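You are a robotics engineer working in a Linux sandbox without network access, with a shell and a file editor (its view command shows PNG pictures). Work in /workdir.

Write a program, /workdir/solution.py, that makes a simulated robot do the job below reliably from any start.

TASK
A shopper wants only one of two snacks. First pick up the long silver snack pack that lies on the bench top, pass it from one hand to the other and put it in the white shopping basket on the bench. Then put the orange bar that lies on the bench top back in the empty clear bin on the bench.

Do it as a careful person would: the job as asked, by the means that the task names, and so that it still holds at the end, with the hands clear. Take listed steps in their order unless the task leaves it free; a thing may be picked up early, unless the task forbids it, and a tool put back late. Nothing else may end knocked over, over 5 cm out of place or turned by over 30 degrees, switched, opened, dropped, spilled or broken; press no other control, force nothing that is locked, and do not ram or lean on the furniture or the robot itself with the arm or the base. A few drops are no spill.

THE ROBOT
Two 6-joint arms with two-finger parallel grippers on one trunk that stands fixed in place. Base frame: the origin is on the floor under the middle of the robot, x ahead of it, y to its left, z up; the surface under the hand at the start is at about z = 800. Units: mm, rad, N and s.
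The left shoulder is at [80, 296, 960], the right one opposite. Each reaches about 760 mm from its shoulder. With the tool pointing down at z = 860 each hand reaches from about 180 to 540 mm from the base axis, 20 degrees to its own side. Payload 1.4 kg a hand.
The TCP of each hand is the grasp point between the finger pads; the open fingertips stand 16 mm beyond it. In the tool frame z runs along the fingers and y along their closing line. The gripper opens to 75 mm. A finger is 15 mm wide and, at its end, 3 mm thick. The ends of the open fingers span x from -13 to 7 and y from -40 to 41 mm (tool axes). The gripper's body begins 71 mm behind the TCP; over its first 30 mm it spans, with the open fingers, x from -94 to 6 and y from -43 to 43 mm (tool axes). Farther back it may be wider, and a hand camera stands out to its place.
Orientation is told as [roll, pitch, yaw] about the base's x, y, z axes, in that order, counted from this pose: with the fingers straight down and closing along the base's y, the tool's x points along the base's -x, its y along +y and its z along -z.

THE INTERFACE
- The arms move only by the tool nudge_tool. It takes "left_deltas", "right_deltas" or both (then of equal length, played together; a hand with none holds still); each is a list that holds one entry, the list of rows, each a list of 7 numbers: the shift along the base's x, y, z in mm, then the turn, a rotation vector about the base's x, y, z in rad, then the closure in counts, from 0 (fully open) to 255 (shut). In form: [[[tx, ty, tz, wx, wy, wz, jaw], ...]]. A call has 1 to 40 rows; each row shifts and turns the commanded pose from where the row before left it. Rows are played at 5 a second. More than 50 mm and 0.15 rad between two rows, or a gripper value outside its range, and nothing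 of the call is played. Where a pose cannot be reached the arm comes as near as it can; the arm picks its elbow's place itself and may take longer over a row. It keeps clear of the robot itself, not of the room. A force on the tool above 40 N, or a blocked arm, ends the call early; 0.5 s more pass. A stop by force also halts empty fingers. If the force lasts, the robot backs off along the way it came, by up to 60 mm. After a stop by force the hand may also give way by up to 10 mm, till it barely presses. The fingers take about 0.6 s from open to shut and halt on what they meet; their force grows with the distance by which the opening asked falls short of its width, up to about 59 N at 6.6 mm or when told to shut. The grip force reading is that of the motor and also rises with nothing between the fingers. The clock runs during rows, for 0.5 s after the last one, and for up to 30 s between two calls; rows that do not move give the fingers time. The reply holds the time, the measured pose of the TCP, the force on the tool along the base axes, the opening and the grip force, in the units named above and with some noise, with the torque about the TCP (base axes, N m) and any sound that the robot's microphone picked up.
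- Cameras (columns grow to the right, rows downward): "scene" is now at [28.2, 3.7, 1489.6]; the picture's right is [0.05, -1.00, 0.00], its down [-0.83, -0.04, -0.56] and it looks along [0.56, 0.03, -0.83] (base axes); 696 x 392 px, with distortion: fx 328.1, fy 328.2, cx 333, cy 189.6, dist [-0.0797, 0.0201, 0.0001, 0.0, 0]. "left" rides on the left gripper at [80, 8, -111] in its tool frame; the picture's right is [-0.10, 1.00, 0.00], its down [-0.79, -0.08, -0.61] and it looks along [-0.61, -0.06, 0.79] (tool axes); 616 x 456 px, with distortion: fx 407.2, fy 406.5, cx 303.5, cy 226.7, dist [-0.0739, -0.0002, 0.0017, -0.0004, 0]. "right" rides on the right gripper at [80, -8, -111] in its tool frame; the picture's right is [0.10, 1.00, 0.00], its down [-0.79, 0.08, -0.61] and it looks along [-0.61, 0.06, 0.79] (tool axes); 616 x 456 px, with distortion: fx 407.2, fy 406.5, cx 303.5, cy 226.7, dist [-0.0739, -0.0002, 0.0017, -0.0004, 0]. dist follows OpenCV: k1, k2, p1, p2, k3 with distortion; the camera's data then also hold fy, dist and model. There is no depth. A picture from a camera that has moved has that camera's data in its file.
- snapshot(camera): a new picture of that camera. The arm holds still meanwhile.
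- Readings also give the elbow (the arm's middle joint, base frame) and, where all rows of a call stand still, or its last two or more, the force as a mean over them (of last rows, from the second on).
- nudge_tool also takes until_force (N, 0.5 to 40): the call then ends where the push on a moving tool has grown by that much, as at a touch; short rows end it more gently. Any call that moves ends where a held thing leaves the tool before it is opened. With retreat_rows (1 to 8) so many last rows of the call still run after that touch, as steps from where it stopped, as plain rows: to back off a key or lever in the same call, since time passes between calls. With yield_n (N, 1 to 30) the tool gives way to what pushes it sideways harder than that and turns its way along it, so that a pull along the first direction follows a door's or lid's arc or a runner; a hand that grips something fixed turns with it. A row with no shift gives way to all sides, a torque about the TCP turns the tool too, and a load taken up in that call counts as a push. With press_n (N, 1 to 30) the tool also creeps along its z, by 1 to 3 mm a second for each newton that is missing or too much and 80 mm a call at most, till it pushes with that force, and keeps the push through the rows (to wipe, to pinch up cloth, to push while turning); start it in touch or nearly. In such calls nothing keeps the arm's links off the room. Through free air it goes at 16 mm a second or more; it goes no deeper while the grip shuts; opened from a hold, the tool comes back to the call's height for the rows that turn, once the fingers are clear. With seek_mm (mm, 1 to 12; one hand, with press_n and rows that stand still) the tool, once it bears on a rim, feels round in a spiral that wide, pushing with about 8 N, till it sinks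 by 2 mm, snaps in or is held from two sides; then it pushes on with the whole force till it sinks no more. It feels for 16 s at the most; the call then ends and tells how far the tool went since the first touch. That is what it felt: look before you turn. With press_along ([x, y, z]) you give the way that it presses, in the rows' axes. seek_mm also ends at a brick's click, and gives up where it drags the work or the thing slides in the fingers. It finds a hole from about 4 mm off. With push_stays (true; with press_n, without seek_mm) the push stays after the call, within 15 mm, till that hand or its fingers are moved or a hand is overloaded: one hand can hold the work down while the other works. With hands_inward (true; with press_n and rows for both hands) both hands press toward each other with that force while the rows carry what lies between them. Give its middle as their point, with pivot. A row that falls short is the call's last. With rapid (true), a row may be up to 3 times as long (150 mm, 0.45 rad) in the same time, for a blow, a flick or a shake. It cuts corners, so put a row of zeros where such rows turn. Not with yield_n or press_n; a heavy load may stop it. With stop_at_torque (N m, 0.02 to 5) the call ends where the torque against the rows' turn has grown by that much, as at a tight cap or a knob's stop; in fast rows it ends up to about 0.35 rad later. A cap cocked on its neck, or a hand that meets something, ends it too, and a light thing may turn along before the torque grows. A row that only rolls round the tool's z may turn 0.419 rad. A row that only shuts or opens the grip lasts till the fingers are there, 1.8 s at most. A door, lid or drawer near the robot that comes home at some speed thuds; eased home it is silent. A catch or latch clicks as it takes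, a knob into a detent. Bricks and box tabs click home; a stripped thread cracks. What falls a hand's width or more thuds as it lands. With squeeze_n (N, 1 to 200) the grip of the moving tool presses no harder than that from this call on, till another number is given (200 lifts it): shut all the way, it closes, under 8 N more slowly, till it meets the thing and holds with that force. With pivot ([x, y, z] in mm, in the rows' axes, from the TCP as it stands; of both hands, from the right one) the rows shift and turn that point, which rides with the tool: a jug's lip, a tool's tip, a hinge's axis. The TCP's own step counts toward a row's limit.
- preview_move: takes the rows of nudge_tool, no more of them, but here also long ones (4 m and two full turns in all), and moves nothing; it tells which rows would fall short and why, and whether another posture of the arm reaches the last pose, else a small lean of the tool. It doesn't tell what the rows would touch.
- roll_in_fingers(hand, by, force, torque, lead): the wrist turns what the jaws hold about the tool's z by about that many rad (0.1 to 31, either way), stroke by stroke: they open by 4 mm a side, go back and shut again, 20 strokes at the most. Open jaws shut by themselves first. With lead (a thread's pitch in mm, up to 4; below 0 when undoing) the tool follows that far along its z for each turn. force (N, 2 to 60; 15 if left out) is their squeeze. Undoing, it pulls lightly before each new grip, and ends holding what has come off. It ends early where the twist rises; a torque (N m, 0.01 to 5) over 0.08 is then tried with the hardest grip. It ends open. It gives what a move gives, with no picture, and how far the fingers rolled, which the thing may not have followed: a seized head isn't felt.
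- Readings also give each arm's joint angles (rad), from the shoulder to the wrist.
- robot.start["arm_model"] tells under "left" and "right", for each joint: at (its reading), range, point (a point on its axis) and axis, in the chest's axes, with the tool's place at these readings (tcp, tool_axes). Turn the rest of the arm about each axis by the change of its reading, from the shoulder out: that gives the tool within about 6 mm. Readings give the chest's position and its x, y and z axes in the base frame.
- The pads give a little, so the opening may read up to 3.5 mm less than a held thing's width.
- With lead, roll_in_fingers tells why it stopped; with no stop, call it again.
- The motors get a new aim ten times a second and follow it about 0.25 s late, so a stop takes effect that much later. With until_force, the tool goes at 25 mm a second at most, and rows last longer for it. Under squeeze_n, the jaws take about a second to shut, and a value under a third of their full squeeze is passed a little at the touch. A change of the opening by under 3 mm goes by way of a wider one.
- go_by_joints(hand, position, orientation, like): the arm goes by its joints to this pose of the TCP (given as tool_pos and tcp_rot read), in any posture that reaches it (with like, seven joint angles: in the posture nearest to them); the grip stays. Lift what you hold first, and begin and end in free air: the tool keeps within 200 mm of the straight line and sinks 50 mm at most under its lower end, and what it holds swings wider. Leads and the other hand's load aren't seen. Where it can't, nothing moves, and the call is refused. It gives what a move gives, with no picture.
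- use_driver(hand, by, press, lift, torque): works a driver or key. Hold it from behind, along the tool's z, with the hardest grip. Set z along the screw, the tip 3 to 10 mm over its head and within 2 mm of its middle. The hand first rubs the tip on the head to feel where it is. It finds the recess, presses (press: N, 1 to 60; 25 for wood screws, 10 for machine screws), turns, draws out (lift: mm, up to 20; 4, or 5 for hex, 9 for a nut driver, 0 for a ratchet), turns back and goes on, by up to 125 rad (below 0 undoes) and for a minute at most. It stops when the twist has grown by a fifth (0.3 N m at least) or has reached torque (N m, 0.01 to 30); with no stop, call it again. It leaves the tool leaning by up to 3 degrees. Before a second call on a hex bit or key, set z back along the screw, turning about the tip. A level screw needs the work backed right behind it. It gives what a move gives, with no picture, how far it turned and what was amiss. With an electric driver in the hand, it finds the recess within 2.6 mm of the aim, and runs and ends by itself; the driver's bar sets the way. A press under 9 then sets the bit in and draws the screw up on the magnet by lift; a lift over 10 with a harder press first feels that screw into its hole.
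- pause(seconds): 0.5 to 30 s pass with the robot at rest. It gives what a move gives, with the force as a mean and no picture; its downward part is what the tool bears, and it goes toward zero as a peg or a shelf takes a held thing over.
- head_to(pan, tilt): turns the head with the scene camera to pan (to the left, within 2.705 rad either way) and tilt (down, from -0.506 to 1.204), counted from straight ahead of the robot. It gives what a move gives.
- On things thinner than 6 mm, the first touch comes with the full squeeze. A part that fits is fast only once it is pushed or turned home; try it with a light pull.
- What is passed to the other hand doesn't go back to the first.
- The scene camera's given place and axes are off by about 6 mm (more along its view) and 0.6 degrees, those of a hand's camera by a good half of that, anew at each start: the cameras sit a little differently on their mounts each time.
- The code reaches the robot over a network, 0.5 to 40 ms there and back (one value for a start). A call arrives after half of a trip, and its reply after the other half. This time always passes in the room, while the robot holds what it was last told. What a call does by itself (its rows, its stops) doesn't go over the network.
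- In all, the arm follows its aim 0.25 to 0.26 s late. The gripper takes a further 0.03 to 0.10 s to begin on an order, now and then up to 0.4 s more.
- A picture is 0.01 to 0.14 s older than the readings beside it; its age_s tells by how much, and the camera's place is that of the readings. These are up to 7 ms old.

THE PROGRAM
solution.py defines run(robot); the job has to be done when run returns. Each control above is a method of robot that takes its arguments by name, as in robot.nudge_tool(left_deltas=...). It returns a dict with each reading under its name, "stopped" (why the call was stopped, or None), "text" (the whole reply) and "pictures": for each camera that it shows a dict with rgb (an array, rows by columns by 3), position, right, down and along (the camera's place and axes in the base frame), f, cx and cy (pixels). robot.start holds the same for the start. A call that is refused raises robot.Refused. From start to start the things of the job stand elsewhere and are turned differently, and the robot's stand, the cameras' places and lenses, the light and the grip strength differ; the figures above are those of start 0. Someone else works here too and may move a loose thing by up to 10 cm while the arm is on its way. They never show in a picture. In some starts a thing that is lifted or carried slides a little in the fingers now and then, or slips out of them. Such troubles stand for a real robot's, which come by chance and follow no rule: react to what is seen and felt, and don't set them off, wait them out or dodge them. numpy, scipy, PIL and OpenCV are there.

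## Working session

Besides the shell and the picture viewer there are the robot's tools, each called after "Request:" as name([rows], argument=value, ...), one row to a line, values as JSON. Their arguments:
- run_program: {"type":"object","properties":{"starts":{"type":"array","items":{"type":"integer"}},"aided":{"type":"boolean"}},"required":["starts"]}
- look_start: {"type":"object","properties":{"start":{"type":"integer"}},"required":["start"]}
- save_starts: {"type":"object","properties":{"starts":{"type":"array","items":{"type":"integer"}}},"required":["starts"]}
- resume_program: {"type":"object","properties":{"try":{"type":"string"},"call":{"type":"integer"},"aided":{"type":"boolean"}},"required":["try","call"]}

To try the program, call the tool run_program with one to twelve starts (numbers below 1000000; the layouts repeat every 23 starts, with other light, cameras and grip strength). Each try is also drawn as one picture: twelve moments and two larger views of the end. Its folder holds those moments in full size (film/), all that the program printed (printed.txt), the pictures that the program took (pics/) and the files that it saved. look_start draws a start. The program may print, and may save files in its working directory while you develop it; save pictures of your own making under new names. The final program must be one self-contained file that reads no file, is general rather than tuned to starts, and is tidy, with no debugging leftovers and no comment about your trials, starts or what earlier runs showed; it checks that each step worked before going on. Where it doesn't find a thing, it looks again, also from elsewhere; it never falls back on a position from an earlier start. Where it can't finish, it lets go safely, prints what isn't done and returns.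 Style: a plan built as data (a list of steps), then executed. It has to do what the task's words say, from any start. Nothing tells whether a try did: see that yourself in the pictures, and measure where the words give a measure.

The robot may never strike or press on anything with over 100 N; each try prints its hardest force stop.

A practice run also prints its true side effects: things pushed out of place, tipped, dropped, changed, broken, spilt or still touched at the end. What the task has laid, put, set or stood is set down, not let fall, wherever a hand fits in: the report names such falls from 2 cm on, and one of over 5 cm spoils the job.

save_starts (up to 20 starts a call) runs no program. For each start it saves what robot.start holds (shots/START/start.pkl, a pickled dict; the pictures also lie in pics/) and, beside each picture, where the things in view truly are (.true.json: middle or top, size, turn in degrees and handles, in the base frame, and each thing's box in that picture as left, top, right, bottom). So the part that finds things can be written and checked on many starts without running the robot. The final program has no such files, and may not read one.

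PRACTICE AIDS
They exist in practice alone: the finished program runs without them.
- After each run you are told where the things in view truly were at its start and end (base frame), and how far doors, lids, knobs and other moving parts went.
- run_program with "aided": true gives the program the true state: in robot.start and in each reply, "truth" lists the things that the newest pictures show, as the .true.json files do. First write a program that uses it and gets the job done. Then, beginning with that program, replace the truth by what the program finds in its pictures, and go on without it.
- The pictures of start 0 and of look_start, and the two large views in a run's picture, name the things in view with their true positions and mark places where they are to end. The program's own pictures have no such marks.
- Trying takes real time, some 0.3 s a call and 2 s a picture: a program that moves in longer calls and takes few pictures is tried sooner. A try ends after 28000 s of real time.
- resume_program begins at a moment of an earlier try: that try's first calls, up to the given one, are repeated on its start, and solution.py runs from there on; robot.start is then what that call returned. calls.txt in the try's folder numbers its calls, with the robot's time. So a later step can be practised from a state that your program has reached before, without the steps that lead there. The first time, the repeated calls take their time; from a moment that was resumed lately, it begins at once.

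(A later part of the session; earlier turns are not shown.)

```bash
cd /workdir/dev; cat src/d_things.py src/f_plan.py
```

```text
# ---------------------------------------------------------------- the things

class Tub:
    """An open container on the bench; its own x axis runs along its length."""
    foot = mouth = heights = (0, 0)
    corner = lip = 0

    def __init__(self, x, y, yaw):
        self.at, self.yaw = np.array([x, y, BENCH]), yaw
        self.axes = turn(2, yaw)

    def moved(self, shift):
        return type(self)(*(self.at + shift)[:2], self.yaw)

    def offset(self, other):
        """How far the other one stands from this one, and how far it is turned from it."""
        return length(other.at - self.at), (other.yaw - self.yaw + np.pi / 2) % np.pi - np.pi / 2

    def _outside(self, local, share):
        ex = np.abs(local[..., 0]) - self.foot[0] - (self.mouth[0] - self.foot[0]) * share + self.corner
        ey = np.abs(local[..., 1]) - self.foot[1] - (self.mouth[1] - self.foot[1]) * share + self.corner
        return np.sqrt(np.maximum(ex, 0) ** 2 + np.maximum(ey, 0) ** 2) + np.minimum(np.maximum(ex, ey), 0) - self.corner

    def inside(self, points):
        """How far points lie within the outline of the floor."""
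        return -self._outside((points - self.at) @ self.axes, 0.0)

    def distance(self, points):
        """How far points lie from the walls and the rim."""
        local = (points - self.at) @ self.axes
        z, top = local[..., 2], np.interp(local[..., 0], [-self.mouth[0], self.mouth[0]], self.heights)
        out = self._outside(local, np.clip(z / top, 0, 1))
        wall = np.sqrt(out ** 2 + np.maximum(z - top, 0) ** 2) - 2
        return np.minimum(wall, np.sqrt((out - self.lip) ** 2 + (z - top) ** 2) - self.lip)


class Basket(Tub):
    foot, mouth, heights, corner, lip = (182, 113), (232, 152), (271, 271), 30, 14


class Bin(Tub):
    foot, mouth, heights, corner, lip = (175, 130), (177, 131), (84, 124), 5, 0


class Patch(Tub):
    """A bare piece of the bench top."""
    foot = (130, 110)


class Snack:
    """A wrapped snack with pinched ends; its own x runs along it, y across it and z through it."""

    def __init__(self, name, size, pinch, colour):
        self.name, self.size, self.colour = name, size, colour
        x, y, z = np.array(size) / 2
        ring = [(y, 0), (0.75 * y, 0.95 * z), (-0.75 * y, 0.95 * z), (-y, 0), (-0.75 * y, -0.95 * z), (0.75 * y, -0.95 * z)]
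        self.corners = np.array([(end * (x - pinch), a, b) for end in (-1, 1) for a, b in ring]
                                + [(end * x, a, 0) for end in (-1, 1) for a in (y, -y)])
        self.edges = np.array([(i, i + 6) for i in range(6)] + [(e + i, e + (i + 1) % 6) for e in (0, 6) for i in range(6)]
                              + [(6 * e + i, 12 + 2 * e + (1 < i < 5)) for e in (0, 1) for i in range(6)]
                              + [(12, 13), (14, 15)])
        self.beads = np.array([(a, b, 0, z + 1) for a in np.linspace(z - x, x - z, 6) for b in (y - z, z - y)])


# ---------------------------------------------------------------- choosing poses and routes

class Space:
    """What one arm has to keep clear of."""

    def __init__(self, side, tubs, others=()):
        self.side, self.tubs, self.rods = side, list(tubs), list(others)

    def clearance(self, q, hand, floor=BENCH):
        points, radii = body(self.side, q, hand)
        gaps = [points[..., 2] - floor, 610 - np.abs(points[..., 1])]
        gaps += [tub.distance(points) for tub in self.tubs] + [rod_distance(points, *rod) for rod in self.rods]
        upper, _, _, tool = links(self.side, q)
        outer = points[..., -len(hand):, :]
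        own = [rod_distance(placed(inverse(upper), outer), -UPPER_ARM / 3, UPPER_ARM, 45), length(outer[..., :2]) - 130]
        # The arm loses its bearing where the wrist comes over the shoulder's upright axis.
        ahead = ((shifted(tool, WRIST_IN_TOOL)[0] - root(self.side)) * turn(2, q[..., 0])[..., 0]).sum(-1)
        return np.min([(np.min(gaps, 0) - radii).min(-1), (np.min(own, 0) - hand[:, 3]).min(-1), ahead - 70], 0)

    def route(self, start, goal, hand, wanted=40.0):
        """Postures that lead from the start to the goal through free air."""
        ends = self.clearance(np.array([start, goal]), hand)
        straight = self.clearance(np.linspace(start, goal, 60), hand)
        ramp = np.linspace(0, 60 * length(goal - start), 60)
        if np.all(straight >= np.minimum(wanted, np.minimum(ends[0] + ramp, ends[1] + ramp[::-1])) - 2):
            return [goal]
        least = min(15.0, ends.min() - 2)
        shares = np.linspace(0, 1, 11)[1:, None]

        def corners(x):
            return np.concatenate([np.tile(start, (len(x), 1, 1)), x.reshape(len(x), -1, 6), np.tile(goal, (len(x), 1, 1))], 1)

        def cost(x):
            way = corners(x)
            legs = np.diff(way, axis=1)
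            gaps = self.clearance(way[:, :-1, None] + legs[:, :, None] * shares, hand)
            near = ((short(gaps, wanted) ** 2).mean(2) * (length(legs) + 0.1)).sum(1)
            return (legs ** 2).sum((1, 2)) + 0.05 * near + 3 * short(gaps, least).max((1, 2))

        for attempt in range(3):
            rng = np.random.default_rng(attempt)
            lifted = np.array([0, -1.0, -0.3, 0, 0, 0]) * rng.uniform(0, 1, (200, 1, 1))
            seeds = np.linspace(start, goal, 5)[1:-1] + lifted + rng.normal(0, 0.25, (200, 1, 6)) + rng.normal(0, 0.15, (200, 3, 6))
            x, _ = evolve(cost, np.tile(LOW, 3), np.tile(HIGH, 3), 36, 50 * (1 + attempt), seeds.reshape(200, -1))
            way = corners(x[None])[0]
            gap = self.clearance(np.linspace(way[:-1], way[1:], 40), hand).min()
            print('DBG route', self.side, attempt, ends.round(), round(gap))
            if gap > least - 6:
                return list(way[1:])
        raise Setback(f"the {self.side} arm has no free way")


def resting_posture(space):
    """A posture with the arm drawn back to its own side, clear of everything."""
    liked = np.array([0.5 * SIDES[space.side], -0.45, 2.1, 1.1, 0, 0])
    hand = hand_beads(WIDE_OPEN)
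    return evolve(lambda q: ((q - liked) ** 2).sum(1) + 0.05 * short(space.clearance(q, hand, BENCH + 60), 45),
                  LOW, HIGH, 40, 40, liked[None])[0]


LOOK_HEIGHT = 70.0


def choose_grasp(space, lying, back):
    """A grasp from above across a lying snack, behind its middle by `back`, the fingertips at the bench top."""
    flip, lean, roll = (a.ravel() for a in np.meshgrid([0, np.pi], np.arange(-0.2, 0.56, 0.05), np.arange(-0.24, 0.25, 0.04)))
    heading = turn(2, np.arctan2(lying[1][1, 0], lying[1][0, 0]) + flip)
    axes = heading @ turn(0, roll) @ turn(1, -lean) @ FINGERS_DOWN
    points = np.array([*lying[0][:2], BENCH + 17]) - back * heading[..., 0] + UP * 37 * np.abs(roll)[:, None]
    q = np.array([posture(space.side, (points + UP * h, axes)) for h in (0, LOOK_HEIGHT)])
    gaps = space.clearance(q, hand_beads(WIDE_OPEN), -np.inf).min(0)
    beyond = overreach(q).max(0)
    best = np.argmin(1000 * beyond + short(gaps, 25) + 20 * np.abs(lean - 0.35) + 100 * np.abs(roll) + np.abs(q[0, :, 5]))
    print('DBG grasp', flip[best], lean[best].round(2), roll[best].round(2), gaps[best].round(), beyond[best].round(2))
    if beyond[best] > 0.1 or gaps[best] < -8:
        raise Setback(f"the {space.side} hand cannot get at the snack")
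    return points[best], axes[best]


# The taking hand's poses in the pack's frame. It comes from the side and shuts on the flat faces of the free end.
TAKE = np.array([40.0, 0, 0]), np.array([[-1.0, 0, 0], [0, 0, -1], [0, -1, 0]])
TAKE_FROM = shifted(TAKE, (0, 0, -75))
GIVE_WAY = (0, 0, -55)


def choose_meeting(tubs, held, over):
    """The right arm's posture for offering the pack: low over a free place on the bench, open to the left hand."""
    right, left = Space("right", tubs), Space("left", tubs)
    hand = hand_beads(WIDE_OPEN)

    def trouble(q):
        tool = tool_pose("right", q)
        pack = compose(tool, held)
        giver = np.array([q, posture("right", shifted(tool, GIVE_WAY))])
        taker = np.array([posture("left", compose(pack, pose)) for pose in (TAKE, TAKE_FROM)])
        gaps = np.minimum(right.clearance(giver, hand, BENCH + 15).min(0), left.clearance(taker, hand, BENCH + 15).min(0))
        strain = (short(taker, LOW + 0.15) + short(HIGH - 0.15, taker)).sum(-1).max(0) + overreach(giver).max(0)
        return pack, gaps, strain

    def cost(q):
        pack, gaps, strain = trouble(q)
        sight = pack[0] - shifted(compose(pack, TAKE_FROM), (80, 0, -111))[0]
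        aside = sum(short(-tub.inside(pack[0]), 90) for tub in right.tubs)
        return (1000 * strain + 4 * short(gaps, 40) + 0.2 * length(pack[0][:, :2] - over[:2]) + short(pack[0][:, 0], over[0])
                + 0.3 * pack[0][:, 2] + 0.3 * aside + 150 * short(-sight[:, 2] / length(sight), 0.45))

    q, _ = evolve(cost, LOW, HIGH, 60, 70)
    pack, gaps, strain = trouble(q[None])
    print('DBG meeting', q.round(2), pack[0].round(), pack[1][0].T.round(2).tolist(), gaps.round(), strain.round(2))
    if gaps[0] < 10 or strain[0] > 0.1:
        raise Setback("there is no room for the hands to meet")
    return q


FLOOR = BENCH + 4


def choose_lay(space, tub, snack, held, gap, margin):
    """The posture that sets a held snack on a tub's floor as flat as can be, and how far its middle is then from lying."""
    hand = hand_beads(gap)

    def measure(q):
        tool = tool_pose(space.side, q)
        thing = compose(tool, held)
        corners = placed(thing, snack.corners)
        fingers = (placed(tool, hand[:, :3])[..., 2] - hand[:, 3]).min(1)
        lowest = corners[..., 2].min(1)
        room = space.clearance(np.array([q, raised(space.side, q, 50)]), hand, -np.inf).min(0)
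        bad = short(room, margin) + short(tub.inside(corners).min(1), 25) + short(np.minimum(lowest, fingers + 3), FLOOR)
        height = thing[0][:, 2] - FLOOR - snack.size[2] / 2
        shelf = np.abs(tool[1][:, 2, 1])  # The lower finger must be steep enough to shed the snack.
        cramped = short(room, 45) + short(tub.inside(thing[0]), 70)
        return height + 5 * bad, 5 * bad + 0.5 * (lowest - FLOOR) + 100 * short(0.55, shelf) + 5 * shelf + 0.15 * cramped

    q, _ = evolve(lambda q: sum(measure(q)), LOW, HIGH, 90, 110)
    return q, measure(q[None])[0][0]


def choose_draw(basket, held, gap, margin):
    """The basket, drawn as far toward the left shoulder as the left hand needs it to reach its floor."""
    toward = (root("left") - basket.at) * (1, 1, 0)
    costs = {}
    for far in range(0, 301, 30):
        near = basket.moved(toward * far / length(toward))
        height = choose_lay(Space("left", [near]), near, PACK, held, gap, margin)[1]
        costs[far] = height + 0.07 * far + (5 if far else 0)
        if height < 16 or length(toward) - far < 460:
            break
    print('DBG draw', min(costs, key=costs.get), round(min(costs.values())))
    return basket.moved(toward * min(costs, key=costs.get) / length(toward))


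RIM_APPROACH = (0, 0, -50)


def choose_rim_grip(space, basket, goal, skip):
    """The first and last pose of a pinch on the rim that slides the basket to a goal without slewing it."""
    spots = [((s * 243, t), (0, 1)) for s in (-1, 1) for t in range(-105, 106, 35)]
    spots += [((t, s * 160), (1, 0)) for s in (-1, 1) for t in (-185, -160, -135, -40, 0, 40, 135, 160, 185)]
    spot, tilt, lean, flip = (a.ravel() for a in np.meshgrid(
        np.arange(len(spots)), np.arange(-1.1, 1.11, 0.05), np.arange(-0.9, 0.91, 0.1), [0, np.pi]))
    arms = np.array([(*at, 0) for at, _ in spots])[spot] @ basket.axes.T
    heading = basket.yaw + np.array([np.arctan2(run[1], run[0]) for _, run in spots])[spot] + flip
    grip = basket.at + arms + UP * 260, turn(2, heading) @ turn(0, tilt) @ turn(1, lean) @ FINGERS_DOWN
    travel, twist = goal.at - basket.at, turn(2, basket.offset(goal)[1])
    there = goal.at + arms @ twist.T + UP * 260, twist @ grip[1]
    q = np.array([posture(space.side, pose) for pose in (grip, shifted(grip, RIM_APPROACH), there, shifted(there, RIM_APPROACH))])
    lever = np.abs(np.cross(arms, travel / max(length(travel), 20))[:, 2])
    cost = 1000 * overreach(q).max(0) + 0.5 * lever + 60 * tilt ** 2 + 30 * lean ** 2
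    some = np.argsort(cost)[:600]
    hand = hand_beads(WIDE_OPEN)
    gaps = space.clearance(q[0, some], hand[hand[:, 2] < -60])
    ranked = some[np.argsort(cost[some] + 3 * short(gaps, 15))]
    firsts = ranked[np.sort(np.unique(spot[ranked], return_index=True)[1])]
    firsts = firsts[overreach(q[:, firsts]).max(0) < 0.04]
    if not len(firsts):
        raise Setback("the basket's rim is out of reach")
    best = firsts[skip % min(len(firsts), 2)]
    print('DBG rim', spots[spot[best]][0], tilt[best].round(2), lean[best].round(2), lever[best].round(), q[0, best].round(2), overreach(q[:, best]).max().round(2))
    return (grip[0][best], grip[1][best]), (there[0][best], there[1][best])
```

```bash
cd /workdir/dev; cat src/g_rig.py
```

```text
# ---------------------------------------------------------------- driving the robot

class Rig:
    """The robot's controls, with the latest readings and the pose that each hand was last sent to."""

    def __init__(self, robot):
        self.robot, self.reading = robot, robot.start
        self.aim = {side: self.pose(side) for side in SIDES}
        self.opening = {side: WIDE_OPEN for side in SIDES}
        self.head_mount = np.zeros(3), np.eye(3)

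    def call(self, control, **arguments):
        try:
            reply = getattr(self.robot, control)(**arguments)
        except self.robot.Refused as refusal:
            raise Setback(f"{control} was refused: {refusal}") from refusal
        if "left_tool_pos" in reply:
            self.reading = reply
        for t in reply.get('truth', []): TRUTH[t['name']] = t  # DBG
        return reply

    def pose(self, side):
        angles = self.reading[side + "_tcp_rot"]
        return np.array(self.reading[side + "_tool_pos"]), Rotation.from_euler("xyz", angles).as_matrix() @ FINGERS_DOWN

    def posture(self, side):
        return posture(side, self.aim[side])

    def gap(self, side):
        return self.reading[side + "_finger_gap"]

    def lag(self, side):
        """How far the hand stands from where it was sent."""
        return self.pose(side)[0] - self.aim[side][0]

    def play(self, side, poses, **options):
        jaw = round(255 * (1 - self.opening[side] / WIDE_OPEN))
        for first in range(0, len(poses), 40):
            last, rows = self.aim[side], []
            for pose in poses[first:first + 40]:
                rows.append([*(pose[0] - last[0]).tolist(), *rotvec(pose[1] @ last[1].T).tolist(), jaw])
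                last = pose
            reply = self.call("nudge_tool", **{side + "_deltas": [rows]}, **options)
            self.aim[side] = last
            print('DBG', reply['time_s'], side, self.pose(side)[0].round(), 'lag', self.lag(side).round(), 'F', np.round(reply[side + '_wrist_force']), 'gap', self.gap(side), reply['stopped'] or '', *[l for l in reply['text'].split('\n') if not l.startswith(('left_', 'right_', 'chest', 'head', 'time_s', 'left joints', 'right joints'))])
            if reply["stopped"] or ("out of reach" in reply["text"] and np.abs(np.array(rows)[:, :6]).max() > 1e-6):
                missing = length(self.lag(side))
                self.aim[side] = self.pose(side)
                if reply["stopped"] or missing > 20:
                    raise Setback(f"the {side} hand stopped early: {reply['stopped'] or 'out of reach'}")

    def take_bearings(self, side):
        """In free air a hand stands where it was sent, which after an early stop is only roughly known."""
        if length(self.lag(side)) > 10 or length(rotvec(self.pose(side)[1] @ self.aim[side][1].T)) > 0.04:
            print('DBG !!resync', side, self.lag(side))
            self.aim[side] = self.pose(side)

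    def follow(self, side, postures, step=30.0):
        """Move the joints evenly from posture to posture, the tool by `step` in a row at the most."""
        poses, start = [], self.posture(side)
        for goal in postures:
            points, axes = tool_pose(side, np.linspace(start, goal, 21))
            rates = (20 * length(np.diff(points, axis=0)).max() / step, np.abs(goal - start).max() / 0.12,
                     20 * length(rotvec(axes[1:] @ transposed(axes[:-1]))).max() / 0.12)
            poses += zip(*tool_pose(side, np.linspace(start, goal, int(max(rates)) + 2)[1:]))
            start = goal
        self.play(side, poses + poses[-1:])

    def glide(self, side, goal, step=12.0):
        """Move the tool in a straight line."""
        point, axes = self.aim[side]
        shift, twist = goal[0] - point, rotvec(goal[1] @ axes.T)
        shares = np.linspace(0, 1, int(max(length(shift) / step, length(twist) / 0.1)) + 2)[1:]
        self.play(side, [(point + shift * s, rotmat(twist * s) @ axes) for s in shares] + [goal])

    def settle(self, side, goal):
        """Move in a straight line and make up for the give of the joints."""
        self.glide(side, goal)
        if length(self.lag(side)) > 3:
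            self.glide(side, (goal[0] - 0.8 * np.clip(self.lag(side), -10, 10), goal[1]))

    def lower(self, side, poses):
        """Go down through poses a few mm apart until the hand no longer follows; tell whether that happened."""
        heights = [self.pose(side)[0][2]]
        for pose in poses:
            self.play(side, [pose])
            heights.append(self.pose(side)[0][2])
            if len(heights) > 3 and heights[-4] - heights[-1] < 3:
                return True
        return False

    def open(self, side, opening=WIDE_OPEN):
        self.opening[side] = opening
        self.play(side, [self.aim[side]] * 3)

    def shut(self, side, force=20):
        """Close the fingers and tell the width of what they hold."""
        self.opening[side] = 0.0
        before = np.inf
        for _ in range(4):
            self.play(side, [self.aim[side]] * 2, squeeze_n=force)
            if before - self.gap(side) < 1:
                break
            before = self.gap(side)
        return self.gap(side)

    def look(self, camera):
        return View(self.call("snapshot", camera=camera)["pictures"][camera])

    def look_round(self, pan, tilt):
        if np.abs(np.subtract(self.reading["head pan, tilt"], (pan, tilt))).max() > 0.02:
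            self.call("head_to", pan=pan, tilt=tilt)
            self.call("pause", seconds=0.5)
        view = self.look("scene")
        view.pose = compose(view.pose, self.head_mount)
        return view


TRUTH = {}  # DBG
np.set_printoptions(precision=2, suppress=True, linewidth=200)  # DBG
```

```bash
cd /workdir/dev; cat src/h_job.py
```

```text
# ---------------------------------------------------------------- the job

HEAD_POSES = [(0.0, 0.9), (0.5, 0.9), (0.0, 1.18), (-0.5, 0.9), (0.0, 0.6)]
FINDERS = {"basket": find_basket, "bin": find_bin}
MARGINS = {"basket": 25, "bin": 18}
RELEASE = 22.0
Load = namedtuple("Load", "snack pose width")


def other(side):
    return "left" if side == "right" else "right"


class Job:
    """What is known of the bench, and the steps. A step that finds its work done returns at once."""

    def __init__(self, robot):
        self.rig = Rig(robot)
        self.tubs, self.margins = {}, dict(MARGINS)
        self.loads = {side: None for side in SIDES}
        self.stowed = set()
        self.picked_at = None
        self.basket_home = None  # Set only while the basket is drawn out of its place.

    # ---- moving about

    def holds(self, side):
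        load = self.loads[side]
        if load and self.rig.gap(side) < 6:
            print(f"The {load.snack.name} has slipped out of the {side} hand.")
            self.loads[side] = None
        return self.loads[side] is not None

    def space(self, side):
        q, load = self.rig.posture(other(side)), self.loads[other(side)]
        others = rods(other(side), q)
        if load:
            ends = np.outer((-0.5, 0.5), (load.snack.size[0], 0, 0))
            others.append((*placed(compose(tool_pose(other(side), q), load.pose), ends), 25))
        return Space(side, self.tubs.values(), others)

    def travel(self, side, goal):
        load = self.loads[side]
        hand = hand_beads(load.width if load else self.rig.opening[side])
        if load:
            hand = np.vstack([hand, np.c_[placed(load.pose, load.snack.beads[:, :3]), load.snack.beads[:, 3]]])
        way = self.space(side).route(self.rig.posture(side), np.clip(goal, LOW, HIGH), hand)
        self.rig.follow(side, way, 20 if load else 30)

    def park(self, *sides):
        for side in sides:
            rest = resting_posture(self.space(side))
            if np.abs(rest - self.rig.posture(side)).max() > 0.1:
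                self.travel(side, rest)
                self.rig.take_bearings(side)

    # ---- looking

    def search(self, finder, *arguments):
        """Look with the head in one direction after another until the finder succeeds."""
        for head in HEAD_POSES:
            found = finder(self.rig.look_round(*head), *arguments)
            if found:
                return found
        return None

    def update(self, name):
        tub = self.search(FINDERS[name])
        if not tub:
            raise Setback(f"the {name} is not to be seen")
        self.tubs[name] = tub
        print('DBG tub', name, tub.at.round(), round(np.degrees(tub.yaw)), truth(name))
        return tub

    def check_load(self, side):
        """See how the snack sits in the hand now."""
        if not self.holds(side):
            raise Setback(f"the {side} hand is empty")
        load, tool = self.loads[side], self.rig.pose(side)
        closing = np.abs(load.pose[1][1])
        spread = np.r_[8 - 6 * closing, 0.04 + 0.1 * closing]
        seen = fit_snack(self.rig.look(side), load.snack, compose(tool, load.pose), spread, 1.5)
        if seen:
            self.loads[side] = load._replace(pose=compose(inverse(tool), seen))
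        print('DBG held', self.loads[side].pose[0], self.loads[side].pose[1].T.round(2).tolist(), compose(tool, self.loads[side].pose)[0], truth(load.snack.name))
        return self.loads[side].pose

    def locate(self, side, snack, name):
        """Where the snack lies on the bench top; None if it lies in its tub already."""
        self.park(side, other(side))
        lying, tub = self.search(find_snack, snack), self.tubs[name]
        if lying:
            print('DBG lying', lying[0], lying[1][:, 0], truth(snack.name))
            return lying if tub.inside(lying[0]) < 0 else None
        self.travel(side, choose_peep(self.space(side), tub))
        if not lies_in(self.rig.look(side), snack, tub):
            raise Setback(f"the {snack.name} is not to be seen")
        return None

    # ---- parts of steps

    def approach(self, side, snack, lying, grasp):
        """Come down over a snack under the hand camera's eye; tell where the grasp is."""
        rig, height = self.rig, LOOK_HEIGHT
        point, axes = compose(lying, grasp)
        self.travel(side, posture(side, (point + UP * height, axes)))
        for _ in range(6):
            seen = fit_snack(rig.look(side), snack, lying, np.array([14, 14, 6, 0.04, 0.04, 0.1]))
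            if not seen:
                break
            lying = seen[0], turn(2, np.arctan2(seen[1][1, 0], seen[1][0, 0]))
            point, axes = compose(lying, grasp)
            off = length((point - rig.pose(side)[0])[:2]) + 40 * length(rotvec(axes @ rig.pose(side)[1].T))
            print('DBG seen', seen[0], seen[1][:, 0], round(off), truth(snack.name))
            point[:2] -= 0.7 * rig.lag(side)[:2]
            if height < LOOK_HEIGHT and off < 12:
                return point, axes
            height = LOOK_HEIGHT / 2 if off < 30 else LOOK_HEIGHT
            rig.glide(side, (point + UP * height, axes))
        raise Setback(f"the {snack.name} is no longer where it was")

    def slide_basket(self, goal, attempt):
        """Pinch the rim with the left hand, slide the basket, and see where it has got to."""
        rig = self.rig
        first, last = choose_rim_grip(self.space("left"), self.tubs["basket"], goal, attempt)
        rig.open("left")
        self.travel("left", posture("left", shifted(first, RIM_APPROACH)))
        try:
            rig.glide("left", first)
            if rig.shut("left", 40) > 6:
                way = last[0] - first[0]
                rig.glide("left", (last[0] + 10 * way / max(length(way), 10), last[1]), 10)
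                rig.glide("left", last)
                self.tubs["basket"] = goal
        finally:
            rig.open("left")
            rig.glide("left", shifted(rig.aim["left"], RIM_APPROACH))
        self.park("left")

    def bring_basket(self, goal):
        for attempt in range(4):
            far, angle = self.update("basket").offset(goal)
            if far < 22 and abs(angle) < 0.25:
                return
            self.slide_basket(goal, attempt)
        raise Setback("the basket does not follow the hand")

    def set_down(self, side, q):
        """Lower the load until it bears, near the given posture, and let go; tell whether it did bear."""
        rig = self.rig
        self.travel(side, raised(side, q, 50))
        rig.follow(side, [raised(side, q, 16)], 6)
        bears = rig.lower(side, [tool_pose(side, raised(side, q, h)) for h in range(12, -57, -4)])
        print('DBG down', truth(self.loads[side].snack.name))
        bears = bears and "leant" not in rig.reading["text"] and (rig.pose(side)[0] - tool_pose(side, q)[0])[2] < 30
        if bears:
            load, self.loads[side] = self.loads[side], None
            rig.follow(side, [raised(side, rig.posture(side), 6)])
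            rig.open(side, min(load.width + RELEASE, WIDE_OPEN))
        rig.follow(side, [raised(side, q, 80)], 10)
        return bears

    # ---- the steps

    def survey(self):
        self.update("basket")
        self.park("right", "left")
        views = [self.rig.look_round(*head) for head in reversed(HEAD_POSES)]
        self.rig.head_mount = compose(self.rig.head_mount, head_mount(views))
        for name in FINDERS:
            self.update(name)

    def pick(self, side, snack, name, back):
        if self.holds(side) or snack in self.stowed:
            return
        rig, lying = self.rig, self.locate(side, snack, name)
        if not lying:
            self.stowed.add(snack)
            return
        self.picked_at = lying[0]
        grasp = choose_grasp(self.space(side), lying, back)
        if lying[1][:, 0] @ grasp[1][:, 0] > 0:
            lying = lying[0], lying[1] @ turn(2, np.pi)
        grasp = compose(inverse(lying), grasp)
        rig.open(side)
        point, axes = self.approach(side, snack, lying, grasp)
        rig.glide(side, (point + UP * 12, axes), 6)
        rig.lower(side, [(point + UP * h, axes) for h in range(8, -45, -4)])
        rig.glide(side, (rig.aim[side][0] + UP * 12, axes))
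        width = rig.shut(side)
        if width > 0.7 * snack.size[2]:
            self.loads[side] = Load(snack, inverse(grasp), width)
        else:
            rig.open(side)
        rig.glide(side, (point + UP * LOOK_HEIGHT, axes))
        self.check_load(side)

    def draw_basket(self):
        if PACK in self.stowed:
            return
        self.park("left")
        basket = self.update("basket")
        near = choose_draw(basket, inverse(TAKE), PACK.size[2] + RELEASE, self.margins["basket"])
        if basket.offset(near)[0]:
            self.travel("right", choose_meeting([near, *self.tubs.values()], self.check_load("right"), self.picked_at))
            self.basket_home = self.basket_home or basket
            self.bring_basket(near)

    def hand_over(self):
        if PACK in self.stowed:
            return
        rig = self.rig
        self.park("left")
        rig.open("left")
        self.travel("right", choose_meeting(self.tubs.values(), self.check_load("right"), self.picked_at))
        pack = compose(rig.pose("right"), self.check_load("right"))
        self.travel("left", posture("left", compose(pack, TAKE_FROM)))
        for _ in range(2):
            seen = fit_snack(rig.look("left"), PACK, pack, np.array([10, 8, 12, 0.06, 0.08, 0.06]))
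            if not seen:
                break
            pack = seen
            rig.settle("left", compose(pack, TAKE))
        width = rig.shut("left") if seen else 0
        if not 10 < width < 30:
            rig.open("left")
            rig.glide("left", compose(pack, TAKE_FROM))
            raise Setback("the left hand did not get hold of the pack")
        self.loads = {"left": Load(PACK, inverse(TAKE), width), "right": None}
        rig.open("right")
        rig.glide("right", shifted(rig.aim["right"], GIVE_WAY))

    def lay(self, side, snack, name):
        if snack in self.stowed:
            return
        self.park(other(side))
        held, tub = self.check_load(side), self.update(name)
        gap, above = self.loads[side].width + RELEASE, max(tub.heights) + 70
        q, _ = choose_lay(self.space(side), tub, snack, held, gap, self.margins[name])
        self.travel(side, raised(side, q, above))
        # On the way the snack may have slid in the fingers, and someone may have moved the tub.
        seen = FINDERS[name](self.rig.look_round(*HEAD_POSES[0]))
        print('DBG again', np.round(tub.offset(seen), 2) if seen else None)
        if seen and tub.offset(seen)[0] > 15:
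            self.tubs[name] = tub = seen
        q, height = choose_lay(self.space(side), tub, snack, self.check_load(side), gap, self.margins[name])
        print('DBG lay', q, height)
        if not self.set_down(side, q):
            self.margins[name] += 8
            raise Setback(f"the {snack.name} did not reach the floor of the {name}")
        left_there = lies_in(self.rig.look(side), snack, tub)
        self.travel(side, raised(side, q, above))
        self.park(side)
        if not (left_there or self.search(lies_in, snack, tub)):
            raise Setback(f"the {snack.name} is not to be seen in the {name}")
        self.stowed.add(snack)

    def return_basket(self):
        if self.basket_home:
            self.park("left")
            self.bring_basket(self.basket_home)
            self.basket_home = None

    def put_aside(self, side):
        """Lay what the hand still holds on the bench top, where it was picked up."""
        if self.holds(side):
            load, patch = self.loads[side], Patch(*self.picked_at[:2], 0)
            if not self.set_down(side, choose_lay(self.space(side), patch, load.snack, load.pose, WIDE_OPEN, 15)[0]):
                raise Setback(f"the {load.snack.name} did not reach the bench top")

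    def withdraw(self):
        self.park("right", "left")


# ---------------------------------------------------------------- the plan

# `retreats` tells how many steps to go back after the step's first, second, ... setback.
Step = namedtuple("Step", "aim action arguments retreats")

PLAN = [
    Step("find the basket and the bin", Job.survey, (), (0, 0)),
    Step("pick up the silver pack", Job.pick, ("right", PACK, "basket", 35), (0, 0, 0, 0, 0)),
    Step("bring the basket within reach", Job.draw_basket, (), (1, 1, 1)),
    Step("pass the pack to the left hand", Job.hand_over, (), (2, 2, 2, 2)),
    Step("have the pack in the left hand", Job.pick, ("left", PACK, "basket", 35), (0, 0, 3, 0, 3)),
    Step("put the pack in the basket", Job.lay, ("left", PACK, "basket"), (1, 1, 1, 1)),
    Step("have the basket in its place", Job.return_basket, (), (0, 0)),
    Step("pick up the orange bar", Job.pick, ("right", BAR, "bin", 20), (0, 0, 0, 0, 0)),
    Step("put the bar in the bin", Job.lay, ("right", BAR, "bin"), (1, 1, 1, 1)),
    Step("take the hands clear", Job.withdraw, (), (0, 0)),
]

WIND_UP = [
    Step("empty the right hand", Job.put_aside, ("right",), (0,)),
    Step("empty the left hand", Job.put_aside, ("left",), (0,)),
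    Step("have the basket in its place", Job.return_basket, (), ()),
    Step("take the hands clear", Job.withdraw, (), (0,)),
]


def execute(job, plan):
    """Carry out a plan; return the steps that are left undone."""
    retreats, at = [list(step.retreats) for step in plan], 0
    while at < len(plan):
        step = plan[at]
        print('DBG ====', step.aim)
        try:
            step.action(job, *step.arguments)
            at += 1
        except Setback as setback:
            print(f"Setback on the way to {step.aim}: {setback}.")
            if not retreats[at]:
                break
            at -= retreats[at].pop(0)
    return plan[at:]


def run(robot):
    job = Job(robot)
    undone = execute(job, PLAN)
    if not undone:
        print("Done: the silver pack is in the basket and the orange bar in the bin.")
        return
    wound_up = {step.aim: not execute(job, [step]) for step in WIND_UP}
    aims = dict.fromkeys([step.aim for step in undone] + list(wound_up))
    print("Not done:", "; ".join(aim for aim in aims if not wound_up.get(aim)))
```

```bash
cd /workdir/dev; cat src/e_see.py; cat dbg.py dbg_run.py dig.py
```

```text
# ---------------------------------------------------------------- seeing

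class View:
    """A picture with the lens distortion taken out."""

    def __init__(self, picture):
        self.lens = np.array([[picture["f"], 0, picture["cx"]], [0, picture.get("fy", picture["f"]), picture["cy"]], [0, 0, 1]])
        raw = np.ascontiguousarray(picture["rgb"], np.uint8)
        self.rgb = cv2.undistort(raw, self.lens, np.array(picture.get("dist", [0] * 5), float)).astype(np.float32)
        self.pose = np.array(picture["position"], float), np.array([picture[k] for k in ("right", "down", "along")], float).T

    def pixels(self, points):
        ray = (points - self.pose[0]) @ self.pose[1] @ self.lens.T
        return ray[..., :2] / np.maximum(ray[..., 2:], 5)

    def onto(self, pixels, z, mount=None):
        """Where the rays through pixels meet the level plane at a height."""
        eye, axes = compose(self.pose, mount) if mount else self.pose
        ray = np.c_[pixels, np.ones(len(pixels))] @ np.linalg.inv(self.lens).T @ axes.T
        return eye + ray * (z - eye[2]) / np.minimum(ray[:, 2:], -1e-3)

    def sample(self, image, points):
        at = self.pixels(points).astype(np.float32)
        return cv2.remap(image, at[..., 0], at[..., 1], cv2.INTER_LINEAR)

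    def tints(self):
        """Brightness, and red and blue against green, with the camera's colour cast taken out."""
        smooth = cv2.GaussianBlur(self.rgb, (0, 0), 1.0) + 4
        light = smooth.mean(2)
        red, blue = np.log(smooth[..., 0] / smooth[..., 1]), np.log(smooth[..., 2] / smooth[..., 1])
        lit = light > np.percentile(light, 55)
        low, high = np.percentile((blue - red)[lit], (20, 40))  # The floor and the shelves are bluish, so take the warmer greys.
        grey = lit & (blue - red >= low) & (blue - red <= high)
        return light / np.median(light[lit]), red - np.median(red[grey]), blue - np.median(blue[grey])

    def bench(self):
        """Where the picture shows the pale, speckled bench top."""
        light, red, blue = self.tints()
        grey = np.log(cv2.GaussianBlur(self.rgb.mean(2), (0, 0), 0.6) + 25)
        # Speckles vary in every direction, edges and slats in one only.
        grain = np.sqrt(np.maximum(cv2.cornerMinEigenVal(np.clip(grey - cv2.medianBlur(grey, 5), -0.1, 0.1), 7), 0))
        plain = (light > 0.45) & (np.hypot(red, blue) < 0.1)
        return plain & (grain > 0.45 * np.percentile(grain[plain], 85))


def head_mount(views):
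    """How the head camera truly sits on its mount: the pose that makes its views of the bench top agree."""
    cell = 2.0
    grid = level_grid((560, -200), 0, 560, cell, BENCH)
    spots = np.mgrid[16:len(grid) - 16:14, 16:len(grid) - 16:14].reshape(2, -1).T
    flats, usable = [], []
    for view in views:
        grey = np.log(view.sample(view.rgb.mean(2), grid) + 25)
        detail = cv2.GaussianBlur(grey, (0, 0), 1) - cv2.GaussianBlur(grey, (0, 0), 5)
        flats.append(np.clip(detail, -0.15, 0.15))
        usable.append(cv2.blur(view.sample(view.bench().astype(np.float32), grid), (31, 31))[tuple(spots.T)] > 0.85)
    window = cv2.createHanningWindow((32, 32), cv2.CV_32F)
    pairs = []
    for i in range(len(views)):
        for j in range(i):
            first, second = [], []
            for row, column in spots[usable[i] & usable[j]]:
                patches = (flats[k][row - 16:row + 16, column - 16:column + 16].copy() for k in (i, j))
                shift, strength = cv2.phaseCorrelate(*patches, window)
                if strength > 0.3:
                    first.append(grid[row, column])
                    second.append(grid[row, column] + cell * np.array([*shift, 0]))
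            if first:
                pairs.append((views[i], views[i].pixels(np.array(first)), views[j], views[j].pixels(np.array(second))))
    spread = np.array([6, 6, 9, 0.01, 0.01, 0.01])

    def mount(x):
        return x[:3] * spread[:3], rotmat(x[3:] * spread[3:])

    def misfit(x):
        gaps = [(a.onto(at_a, BENCH, mount(x)) - b.onto(at_b, BENCH, mount(x)))[:, :2].ravel() for a, at_a, b, at_b in pairs]
        return np.concatenate(gaps + [x])

    x = np.zeros(6)
    for scale in (4.0, 1.0):
        x = least_squares(misfit, x, loss="cauchy", f_scale=scale).x
    print('DBG mount', (x * spread * [1, 1, 1, 57, 57, 57]).round(1), len(misfit(x)) // 2, np.median(np.abs(misfit(x))).round(2))
    return mount(x)


def level_grid(middle, yaw, reach, cell, z):
    """A level square of points; its rows run along the direction yaw."""
    steps = np.arange(-reach, reach + 1, cell, dtype=np.float32)
    u, v = np.meshgrid(steps, steps)
    c, s = np.cos(yaw), np.sin(yaw)
    return np.stack([middle[0] + c * u - s * v, middle[1] + s * u + c * v, np.full_like(u, z)], -1)


def sweep(score, middle, reach, cell, z, count):
    """The best value, place and yaw of a score that is computed on turned level grids."""
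    best = (-np.inf, None, None)
    for yaw in np.arange(count) * np.pi / count:
        grid = level_grid(middle, yaw, reach, cell, z)
        values = np.where(length(grid[..., :2] - middle) < reach - 90, score(grid), -np.inf)
        at = np.unravel_index(values.argmax(), values.shape)
        if values[at] > best[0]:
            best = (float(values[at]), grid[at].astype(float), yaw)
    return best


def handle_line():
    """The middle line of the basket's two red handles, folded down on its rim."""
    quarter = np.array([(92, 163), (225, 163), (243, 156), (250, 138), (250, 70), (256, 55), (256, 0)], float)
    way = np.r_[0, np.cumsum(length(np.diff(quarter, axis=0)))]
    dense = np.stack([np.interp(np.arange(0, way[-1], 2), way, c) for c in quarter.T], 1)
    return np.vstack([dense * (a, b) for a in (-1, 1) for b in (-1, 1)])


def find_basket(view):
    """The basket, by its red handles, or None."""
    _, red, blue = view.tints()
    mask = (red > 0.6) & (blue > -0.35) & (blue < 0.3)
    line, z, cell = handle_line(), BENCH + 277, 10
    stamp = np.zeros((41, 61), np.float32)
    stamp[tuple(np.round(line[:, ::-1] / cell + (20, 30)).astype(int).T)] = 1
    spread = cv2.GaussianBlur(mask.astype(np.float32), (0, 0), 3)
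    _, at, yaw = sweep(lambda grid: cv2.filter2D(view.sample(spread, grid), -1, stamp, borderType=cv2.BORDER_CONSTANT),
                       (620, 200), 620, cell, z, 45)
    seen = view.onto(np.argwhere(mask)[:, ::-1], z)[:, :2]
    tree = cKDTree(line)

    def local(x):
        return (seen - x[:2]) @ turn(2, x[2])[:2, :2]

    x = np.array([at[0], at[1], yaw])
    seen = seen[tree.query(local(x))[0] < 35]
    if len(seen) < 100:
        return None
    x = least_squares(lambda x: tree.query(local(x))[0], x, loss="soft_l1", f_scale=10, x_scale=(1, 1, 0.004)).x
    covered = np.mean(cKDTree(local(x)).query(line)[0] < 8)
    return Basket(*x) if covered > 0.5 else None


def find_bin(view):
    """The clear bin, by the dark outline of its floor and the label on its low wall, or None."""
    grey = np.log(view.rgb.mean(2) + 10)
    cell = 2.5
    long, wide = 352 / cell, 262 / cell

    def pair(image, run, apart):
        along = cv2.blur(image, (9, 1))
        ridge = np.minimum(np.roll(along, 3, 0), np.roll(along, -3, 0)) - along
        line = cv2.dilate(cv2.blur(np.clip(ridge, -0.04, 0.12), (int(run) - 8, 1)), np.ones((3, 1)))
        return np.roll(line, round(apart / 2), 0), np.roll(line, -round(apart / 2), 0)

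    def score(grid):
        image = view.sample(grey, grid)
        sides = [*pair(image, long, wide), *(side.T for side in pair(np.ascontiguousarray(image.T), wide, long))]
        return (sum(sides) + 2 * np.min(sides, 0)) / 6

    value, at, yaw = sweep(score, (720, -200), 450, cell, BENCH + 3, 120)
    print('DBG bin', value)
    if value < 0.045:
        return None
    _, red, blue = view.tints()
    across, height = np.meshgrid(np.arange(-50, 51, 4), np.arange(15, 76, 4))

    def label(angle):
        points = at + np.stack([np.full_like(across, -176), across, height], -1) @ turn(2, angle).T
        return view.sample(np.hypot(red, blue), points).mean()

    return Bin(at[0], at[1], max((yaw, yaw + np.pi), key=label))


def trusted(evidence, light):
    """Colour evidence, faded out in the dark: there a pixel may be shadow, or a finger in front of the snack."""
    return evidence * np.clip((light - np.where(evidence > 0, 0.25, 0.35)) / 0.15, 0.1, 1).astype(np.float32)


def silver(view):
    """From -1 to 1, how much each pixel looks like the pack's bluish foil or the buff panel on its back."""
    light, red, blue = view.tints()
    evidence = np.clip((blue - red - 0.085) / 0.05, -1, 1)
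    evidence[(red > 0.01) | (blue - red > 0.45)] = -1
    evidence[(np.abs(red - 0.04) < 0.06) & (np.abs(blue + 0.25) < 0.12)] = 0.7
    return trusted(evidence, light)


def orange(view):
    """From -1 to 1, how much each pixel looks like the bar's orange wrapper with its green panel."""
    light, red, blue = view.tints()
    wrapper = (red > 0.2) & (blue < -0.3) & (red < 1.1)
    panel = ((red < -0.1) & (blue < 0.05)) | ((red > 0.05) & (blue < -0.2))
    coloured = cv2.morphologyEx(((wrapper | panel) & (light > 0.15)).astype(np.uint8), cv2.MORPH_OPEN, np.ones((3, 3)))
    whole = cv2.morphologyEx(coloured, cv2.MORPH_CLOSE, np.ones((7, 7)))
    evidence = np.full_like(light, -1)
    for outline in cv2.findContours(whole, cv2.RETR_EXTERNAL, cv2.CHAIN_APPROX_SIMPLE)[0]:
        x, y, w, h = cv2.boundingRect(outline)
        if wrapper[y:y + h, x:x + w].sum() > 0.1 * cv2.contourArea(outline):
            cv2.fillConvexPoly(evidence, cv2.convexHull(outline), 1.0)
    return trusted(evidence, light)


PACK = Snack("silver pack", (166, 49, 20), 26, silver)
BAR = Snack("orange bar", (125, 30, 28), 18, orange)


def find_snack(view, snack):
    """The pose of a snack that lies on the bench top, or None."""
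    evidence, bench = snack.colour(view), view.bench().astype(np.float32)
    cell = 4
    long, wide = (2 * round(s / cell / 2) - 1 for s in snack.size[:2])

    def score(grid):
        image = view.sample(evidence, grid)
        core = cv2.boxFilter(image, -1, (long, wide), normalize=False)
        whole = cv2.boxFilter(image, -1, (long + 12, wide + 12), normalize=False)
        strip = cv2.blur(view.sample(bench, grid), (long + 8, 7))
        beside = np.minimum(np.roll(strip, wide // 2 + 7, 0), np.roll(strip, -(wide // 2 + 7), 0))
        return core / (long * wide) - (whole - core) / ((long + 12) * (wide + 12) - long * wide) - 3 * short(beside, 0.45)

    value, at, yaw = sweep(score, (520, -20), 560, cell, BENCH + 0.7 * snack.size[2], 36)
    print('DBG snack', value)
    if value < 0.9:
        return None
    return np.array([at[0], at[1], BENCH + snack.size[2] / 2]), turn(2, yaw)


def lies_in(view, snack, tub):
    """Whether a good part of the snack shows on the tub's floor."""
    cell = 4
    grid = level_grid(tub.at, tub.yaw, max(tub.foot), cell, BENCH + snack.size[2])
    shown = (view.sample(snack.colour(view), grid) > 0.5) & (tub.inside(grid) > 10)
    print('DBG in', cv2.morphologyEx(shown.astype(np.uint8), cv2.MORPH_OPEN, np.ones((3, 3))).sum() * cell ** 2)
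    return cv2.morphologyEx(shown.astype(np.uint8), cv2.MORPH_OPEN, np.ones((3, 3))).sum() * cell ** 2 > 700


def outline_sums(view, corners, edges, running):
    """For each set of corners, the sums of some images over their outline.

    `running` holds the images' running sums along their rows.
    """
    height, width = running.shape[1:]
    corners = view.pixels(corners)
    top, bottom = (np.clip(v, 0, height - 1) for v in (corners[..., 1].min(1), corners[..., 1].max(1)))
    rows = np.linspace(top, bottom, 121, axis=1)[:, 1::2]
    a, b = corners[:, None, edges[:, 0]], corners[:, None, edges[:, 1]]
    share = (rows[..., None] - a[..., 1]) / (b[..., 1] - a[..., 1] + 1e-9)
    columns = np.clip(a[..., 0] + share * (b[..., 0] - a[..., 0]), 0, width - 1)
    crossed = (share >= 0) & (share <= 1)
    left, right = np.where(crossed, columns, width - 1).min(2), np.where(crossed, columns, 0).max(2)
    rows, left, right = np.round(rows).astype(int), left.astype(int), np.maximum(left, right).astype(int)
    return (running[:, rows, right] - running[:, rows, left]).mean(2) * (bottom - top)


def fit_snack(view, snack, guess, spread, contrast=1.1):
    """The snack's pose from its outline in a hand camera's picture, or None.

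    `spread` tells how far the guess may be off along and about the snack's own axes.
    """
    evidence = snack.colour(view)
    running = np.cumsum([evidence, np.abs(evidence)], 2)
    swollen = snack.corners * (1 + 12 / np.array(snack.size))

    def pose(x):
        return compose(guess, (x[:, :3] * spread[:3], rotmat(x[:, 3:] * spread[3:])))

    def means(x):
        inner, outer = (outline_sums(view, placed(pose(x), c), snack.edges, running) for c in (snack.corners, swollen))
        return [total / (area + 200) for total, area in (inner, outer - inner)]

    x, _ = evolve(lambda x: (x ** 2).sum(1) - 70 * np.subtract(*means(x)),
                  np.full(6, -3.5), np.full(6, 3.5), 48, 45, np.random.default_rng(0).normal(0, 1.2, (500, 6)))
    found = pose(x[None])
    within, around = means(x[None])
    print('DBG fit', (x * spread).round(2), around[0].round(2), within[0].round(2))
    debug_fit(view, snack, evidence, guess, (found[0][0], found[1][0]), spread)  # DBG
    return (found[0][0], found[1][0]) if within[0] > 0.5 and within[0] - around[0] > contrast else None



FITS=[]
def debug_fit(view,snack,ev,guess,found,spread=None):
    im=view.rgb.astype(np.uint8).copy(); e=np.repeat(((ev+1)*127).astype(np.uint8)[...,None],3,2).copy()
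    for I in(im,e):
        for p,c in((guess,(255,255,0)),(found,(255,0,0))):
            cv2.polylines(I,[cv2.convexHull(view.pixels(placed(p,snack.corners)).astype(np.int32))],True,c,2)
    FITS.append(cv2.resize(np.hstack([im,e]),None,fx=.5,fy=.5,interpolation=cv2.INTER_AREA))
    if SAVE: cv2.imwrite(f'fit{len(FITS):02d}.png',FITS[-1][...,::-1]); np.savez_compressed(f'fit{len(FITS):02d}.npz',rgb=view.rgb.astype(np.uint8),lens=view.lens,p=view.pose[0],R=view.pose[1],gp=guess[0],gR=guess[1],spread=spread,pack=snack is PACK)
SAVE=True
def truth(name):
    t=TRUTH.get({'basket':'bench shopping basket','bin':'rose cake bin','silver pack':'dried fish pack','orange bar':'crisp bar'}[name])
    return f"TRUE {t['centre']} {t.get('yaw')} {t.get('size')}" if t else ''
import builtins
def print(*a):
    with open('log.txt','a') as f: builtins.print(*a,file=f)
    if not str(a[0]).startswith('DBG'): builtins.print(*a)
import sys,re,glob,numpy as np
for d in sorted(sum((glob.glob(f'/workdir/runs/{a}*') for a in sys.argv[1:]),[]),key=lambda d:(d.split('_')[0],int(d.split('start')[-1]))):
    L=open(d+'/log.txt').read().splitlines(); o=[]; fits=[]; mx=(0,''); routes=[]; step=''
    for i,l in enumerate(L):
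        w=l.split()
        if not l.startswith('DBG'): o.append('!!'+l if not l.startswith('Done') else 'DONE'); continue
        if w[1]=='====': step=' '.join(w[2:5])
        if w[1]=='fit': fits.append(w[-1].lstrip('0'))
        if w[1]=='draw' and not L[i+1].startswith('DBG draw'): o.append(f'draw {w[2]}/{w[3]}')
        if w[1] in('again','in','!!resync'): o.append(' '.join(w[1:]))
        if w[1]=='lay': o.append(f'lay {float(w[-1]):.0f}')
        if w[1]=='down':
            m=re.search(r'TRUE \[(.*?)\]',l); n=0
            o.append('down '+(m.group(1).split()[-1] if m else '')+' lag'+re.search(r'lag (\[.*?\])',L[i-1]).group(1).replace('.','').replace('  ',' '))
        if w[1]=='route': routes.append(w[-1])
        m=re.search(r'lag \[(.*?)\] F \[(.*?)\]',l)
        if m:
            g=np.linalg.norm(np.array(m.group(1).split(),float)[:2])
            if g>mx[0]: mx=(round(g),w[1]+' '+step)
            t=l.split('gap')[1].split(None,1)
            if len(t)>1: o.append('<'+w[1]+' '+t[1][:150]+'>')
    print(d.split('/')[-1],'|'.join(o),'\n    fits',' '.join(fits),'routes',' '.join(routes),'xylag',mx)
```

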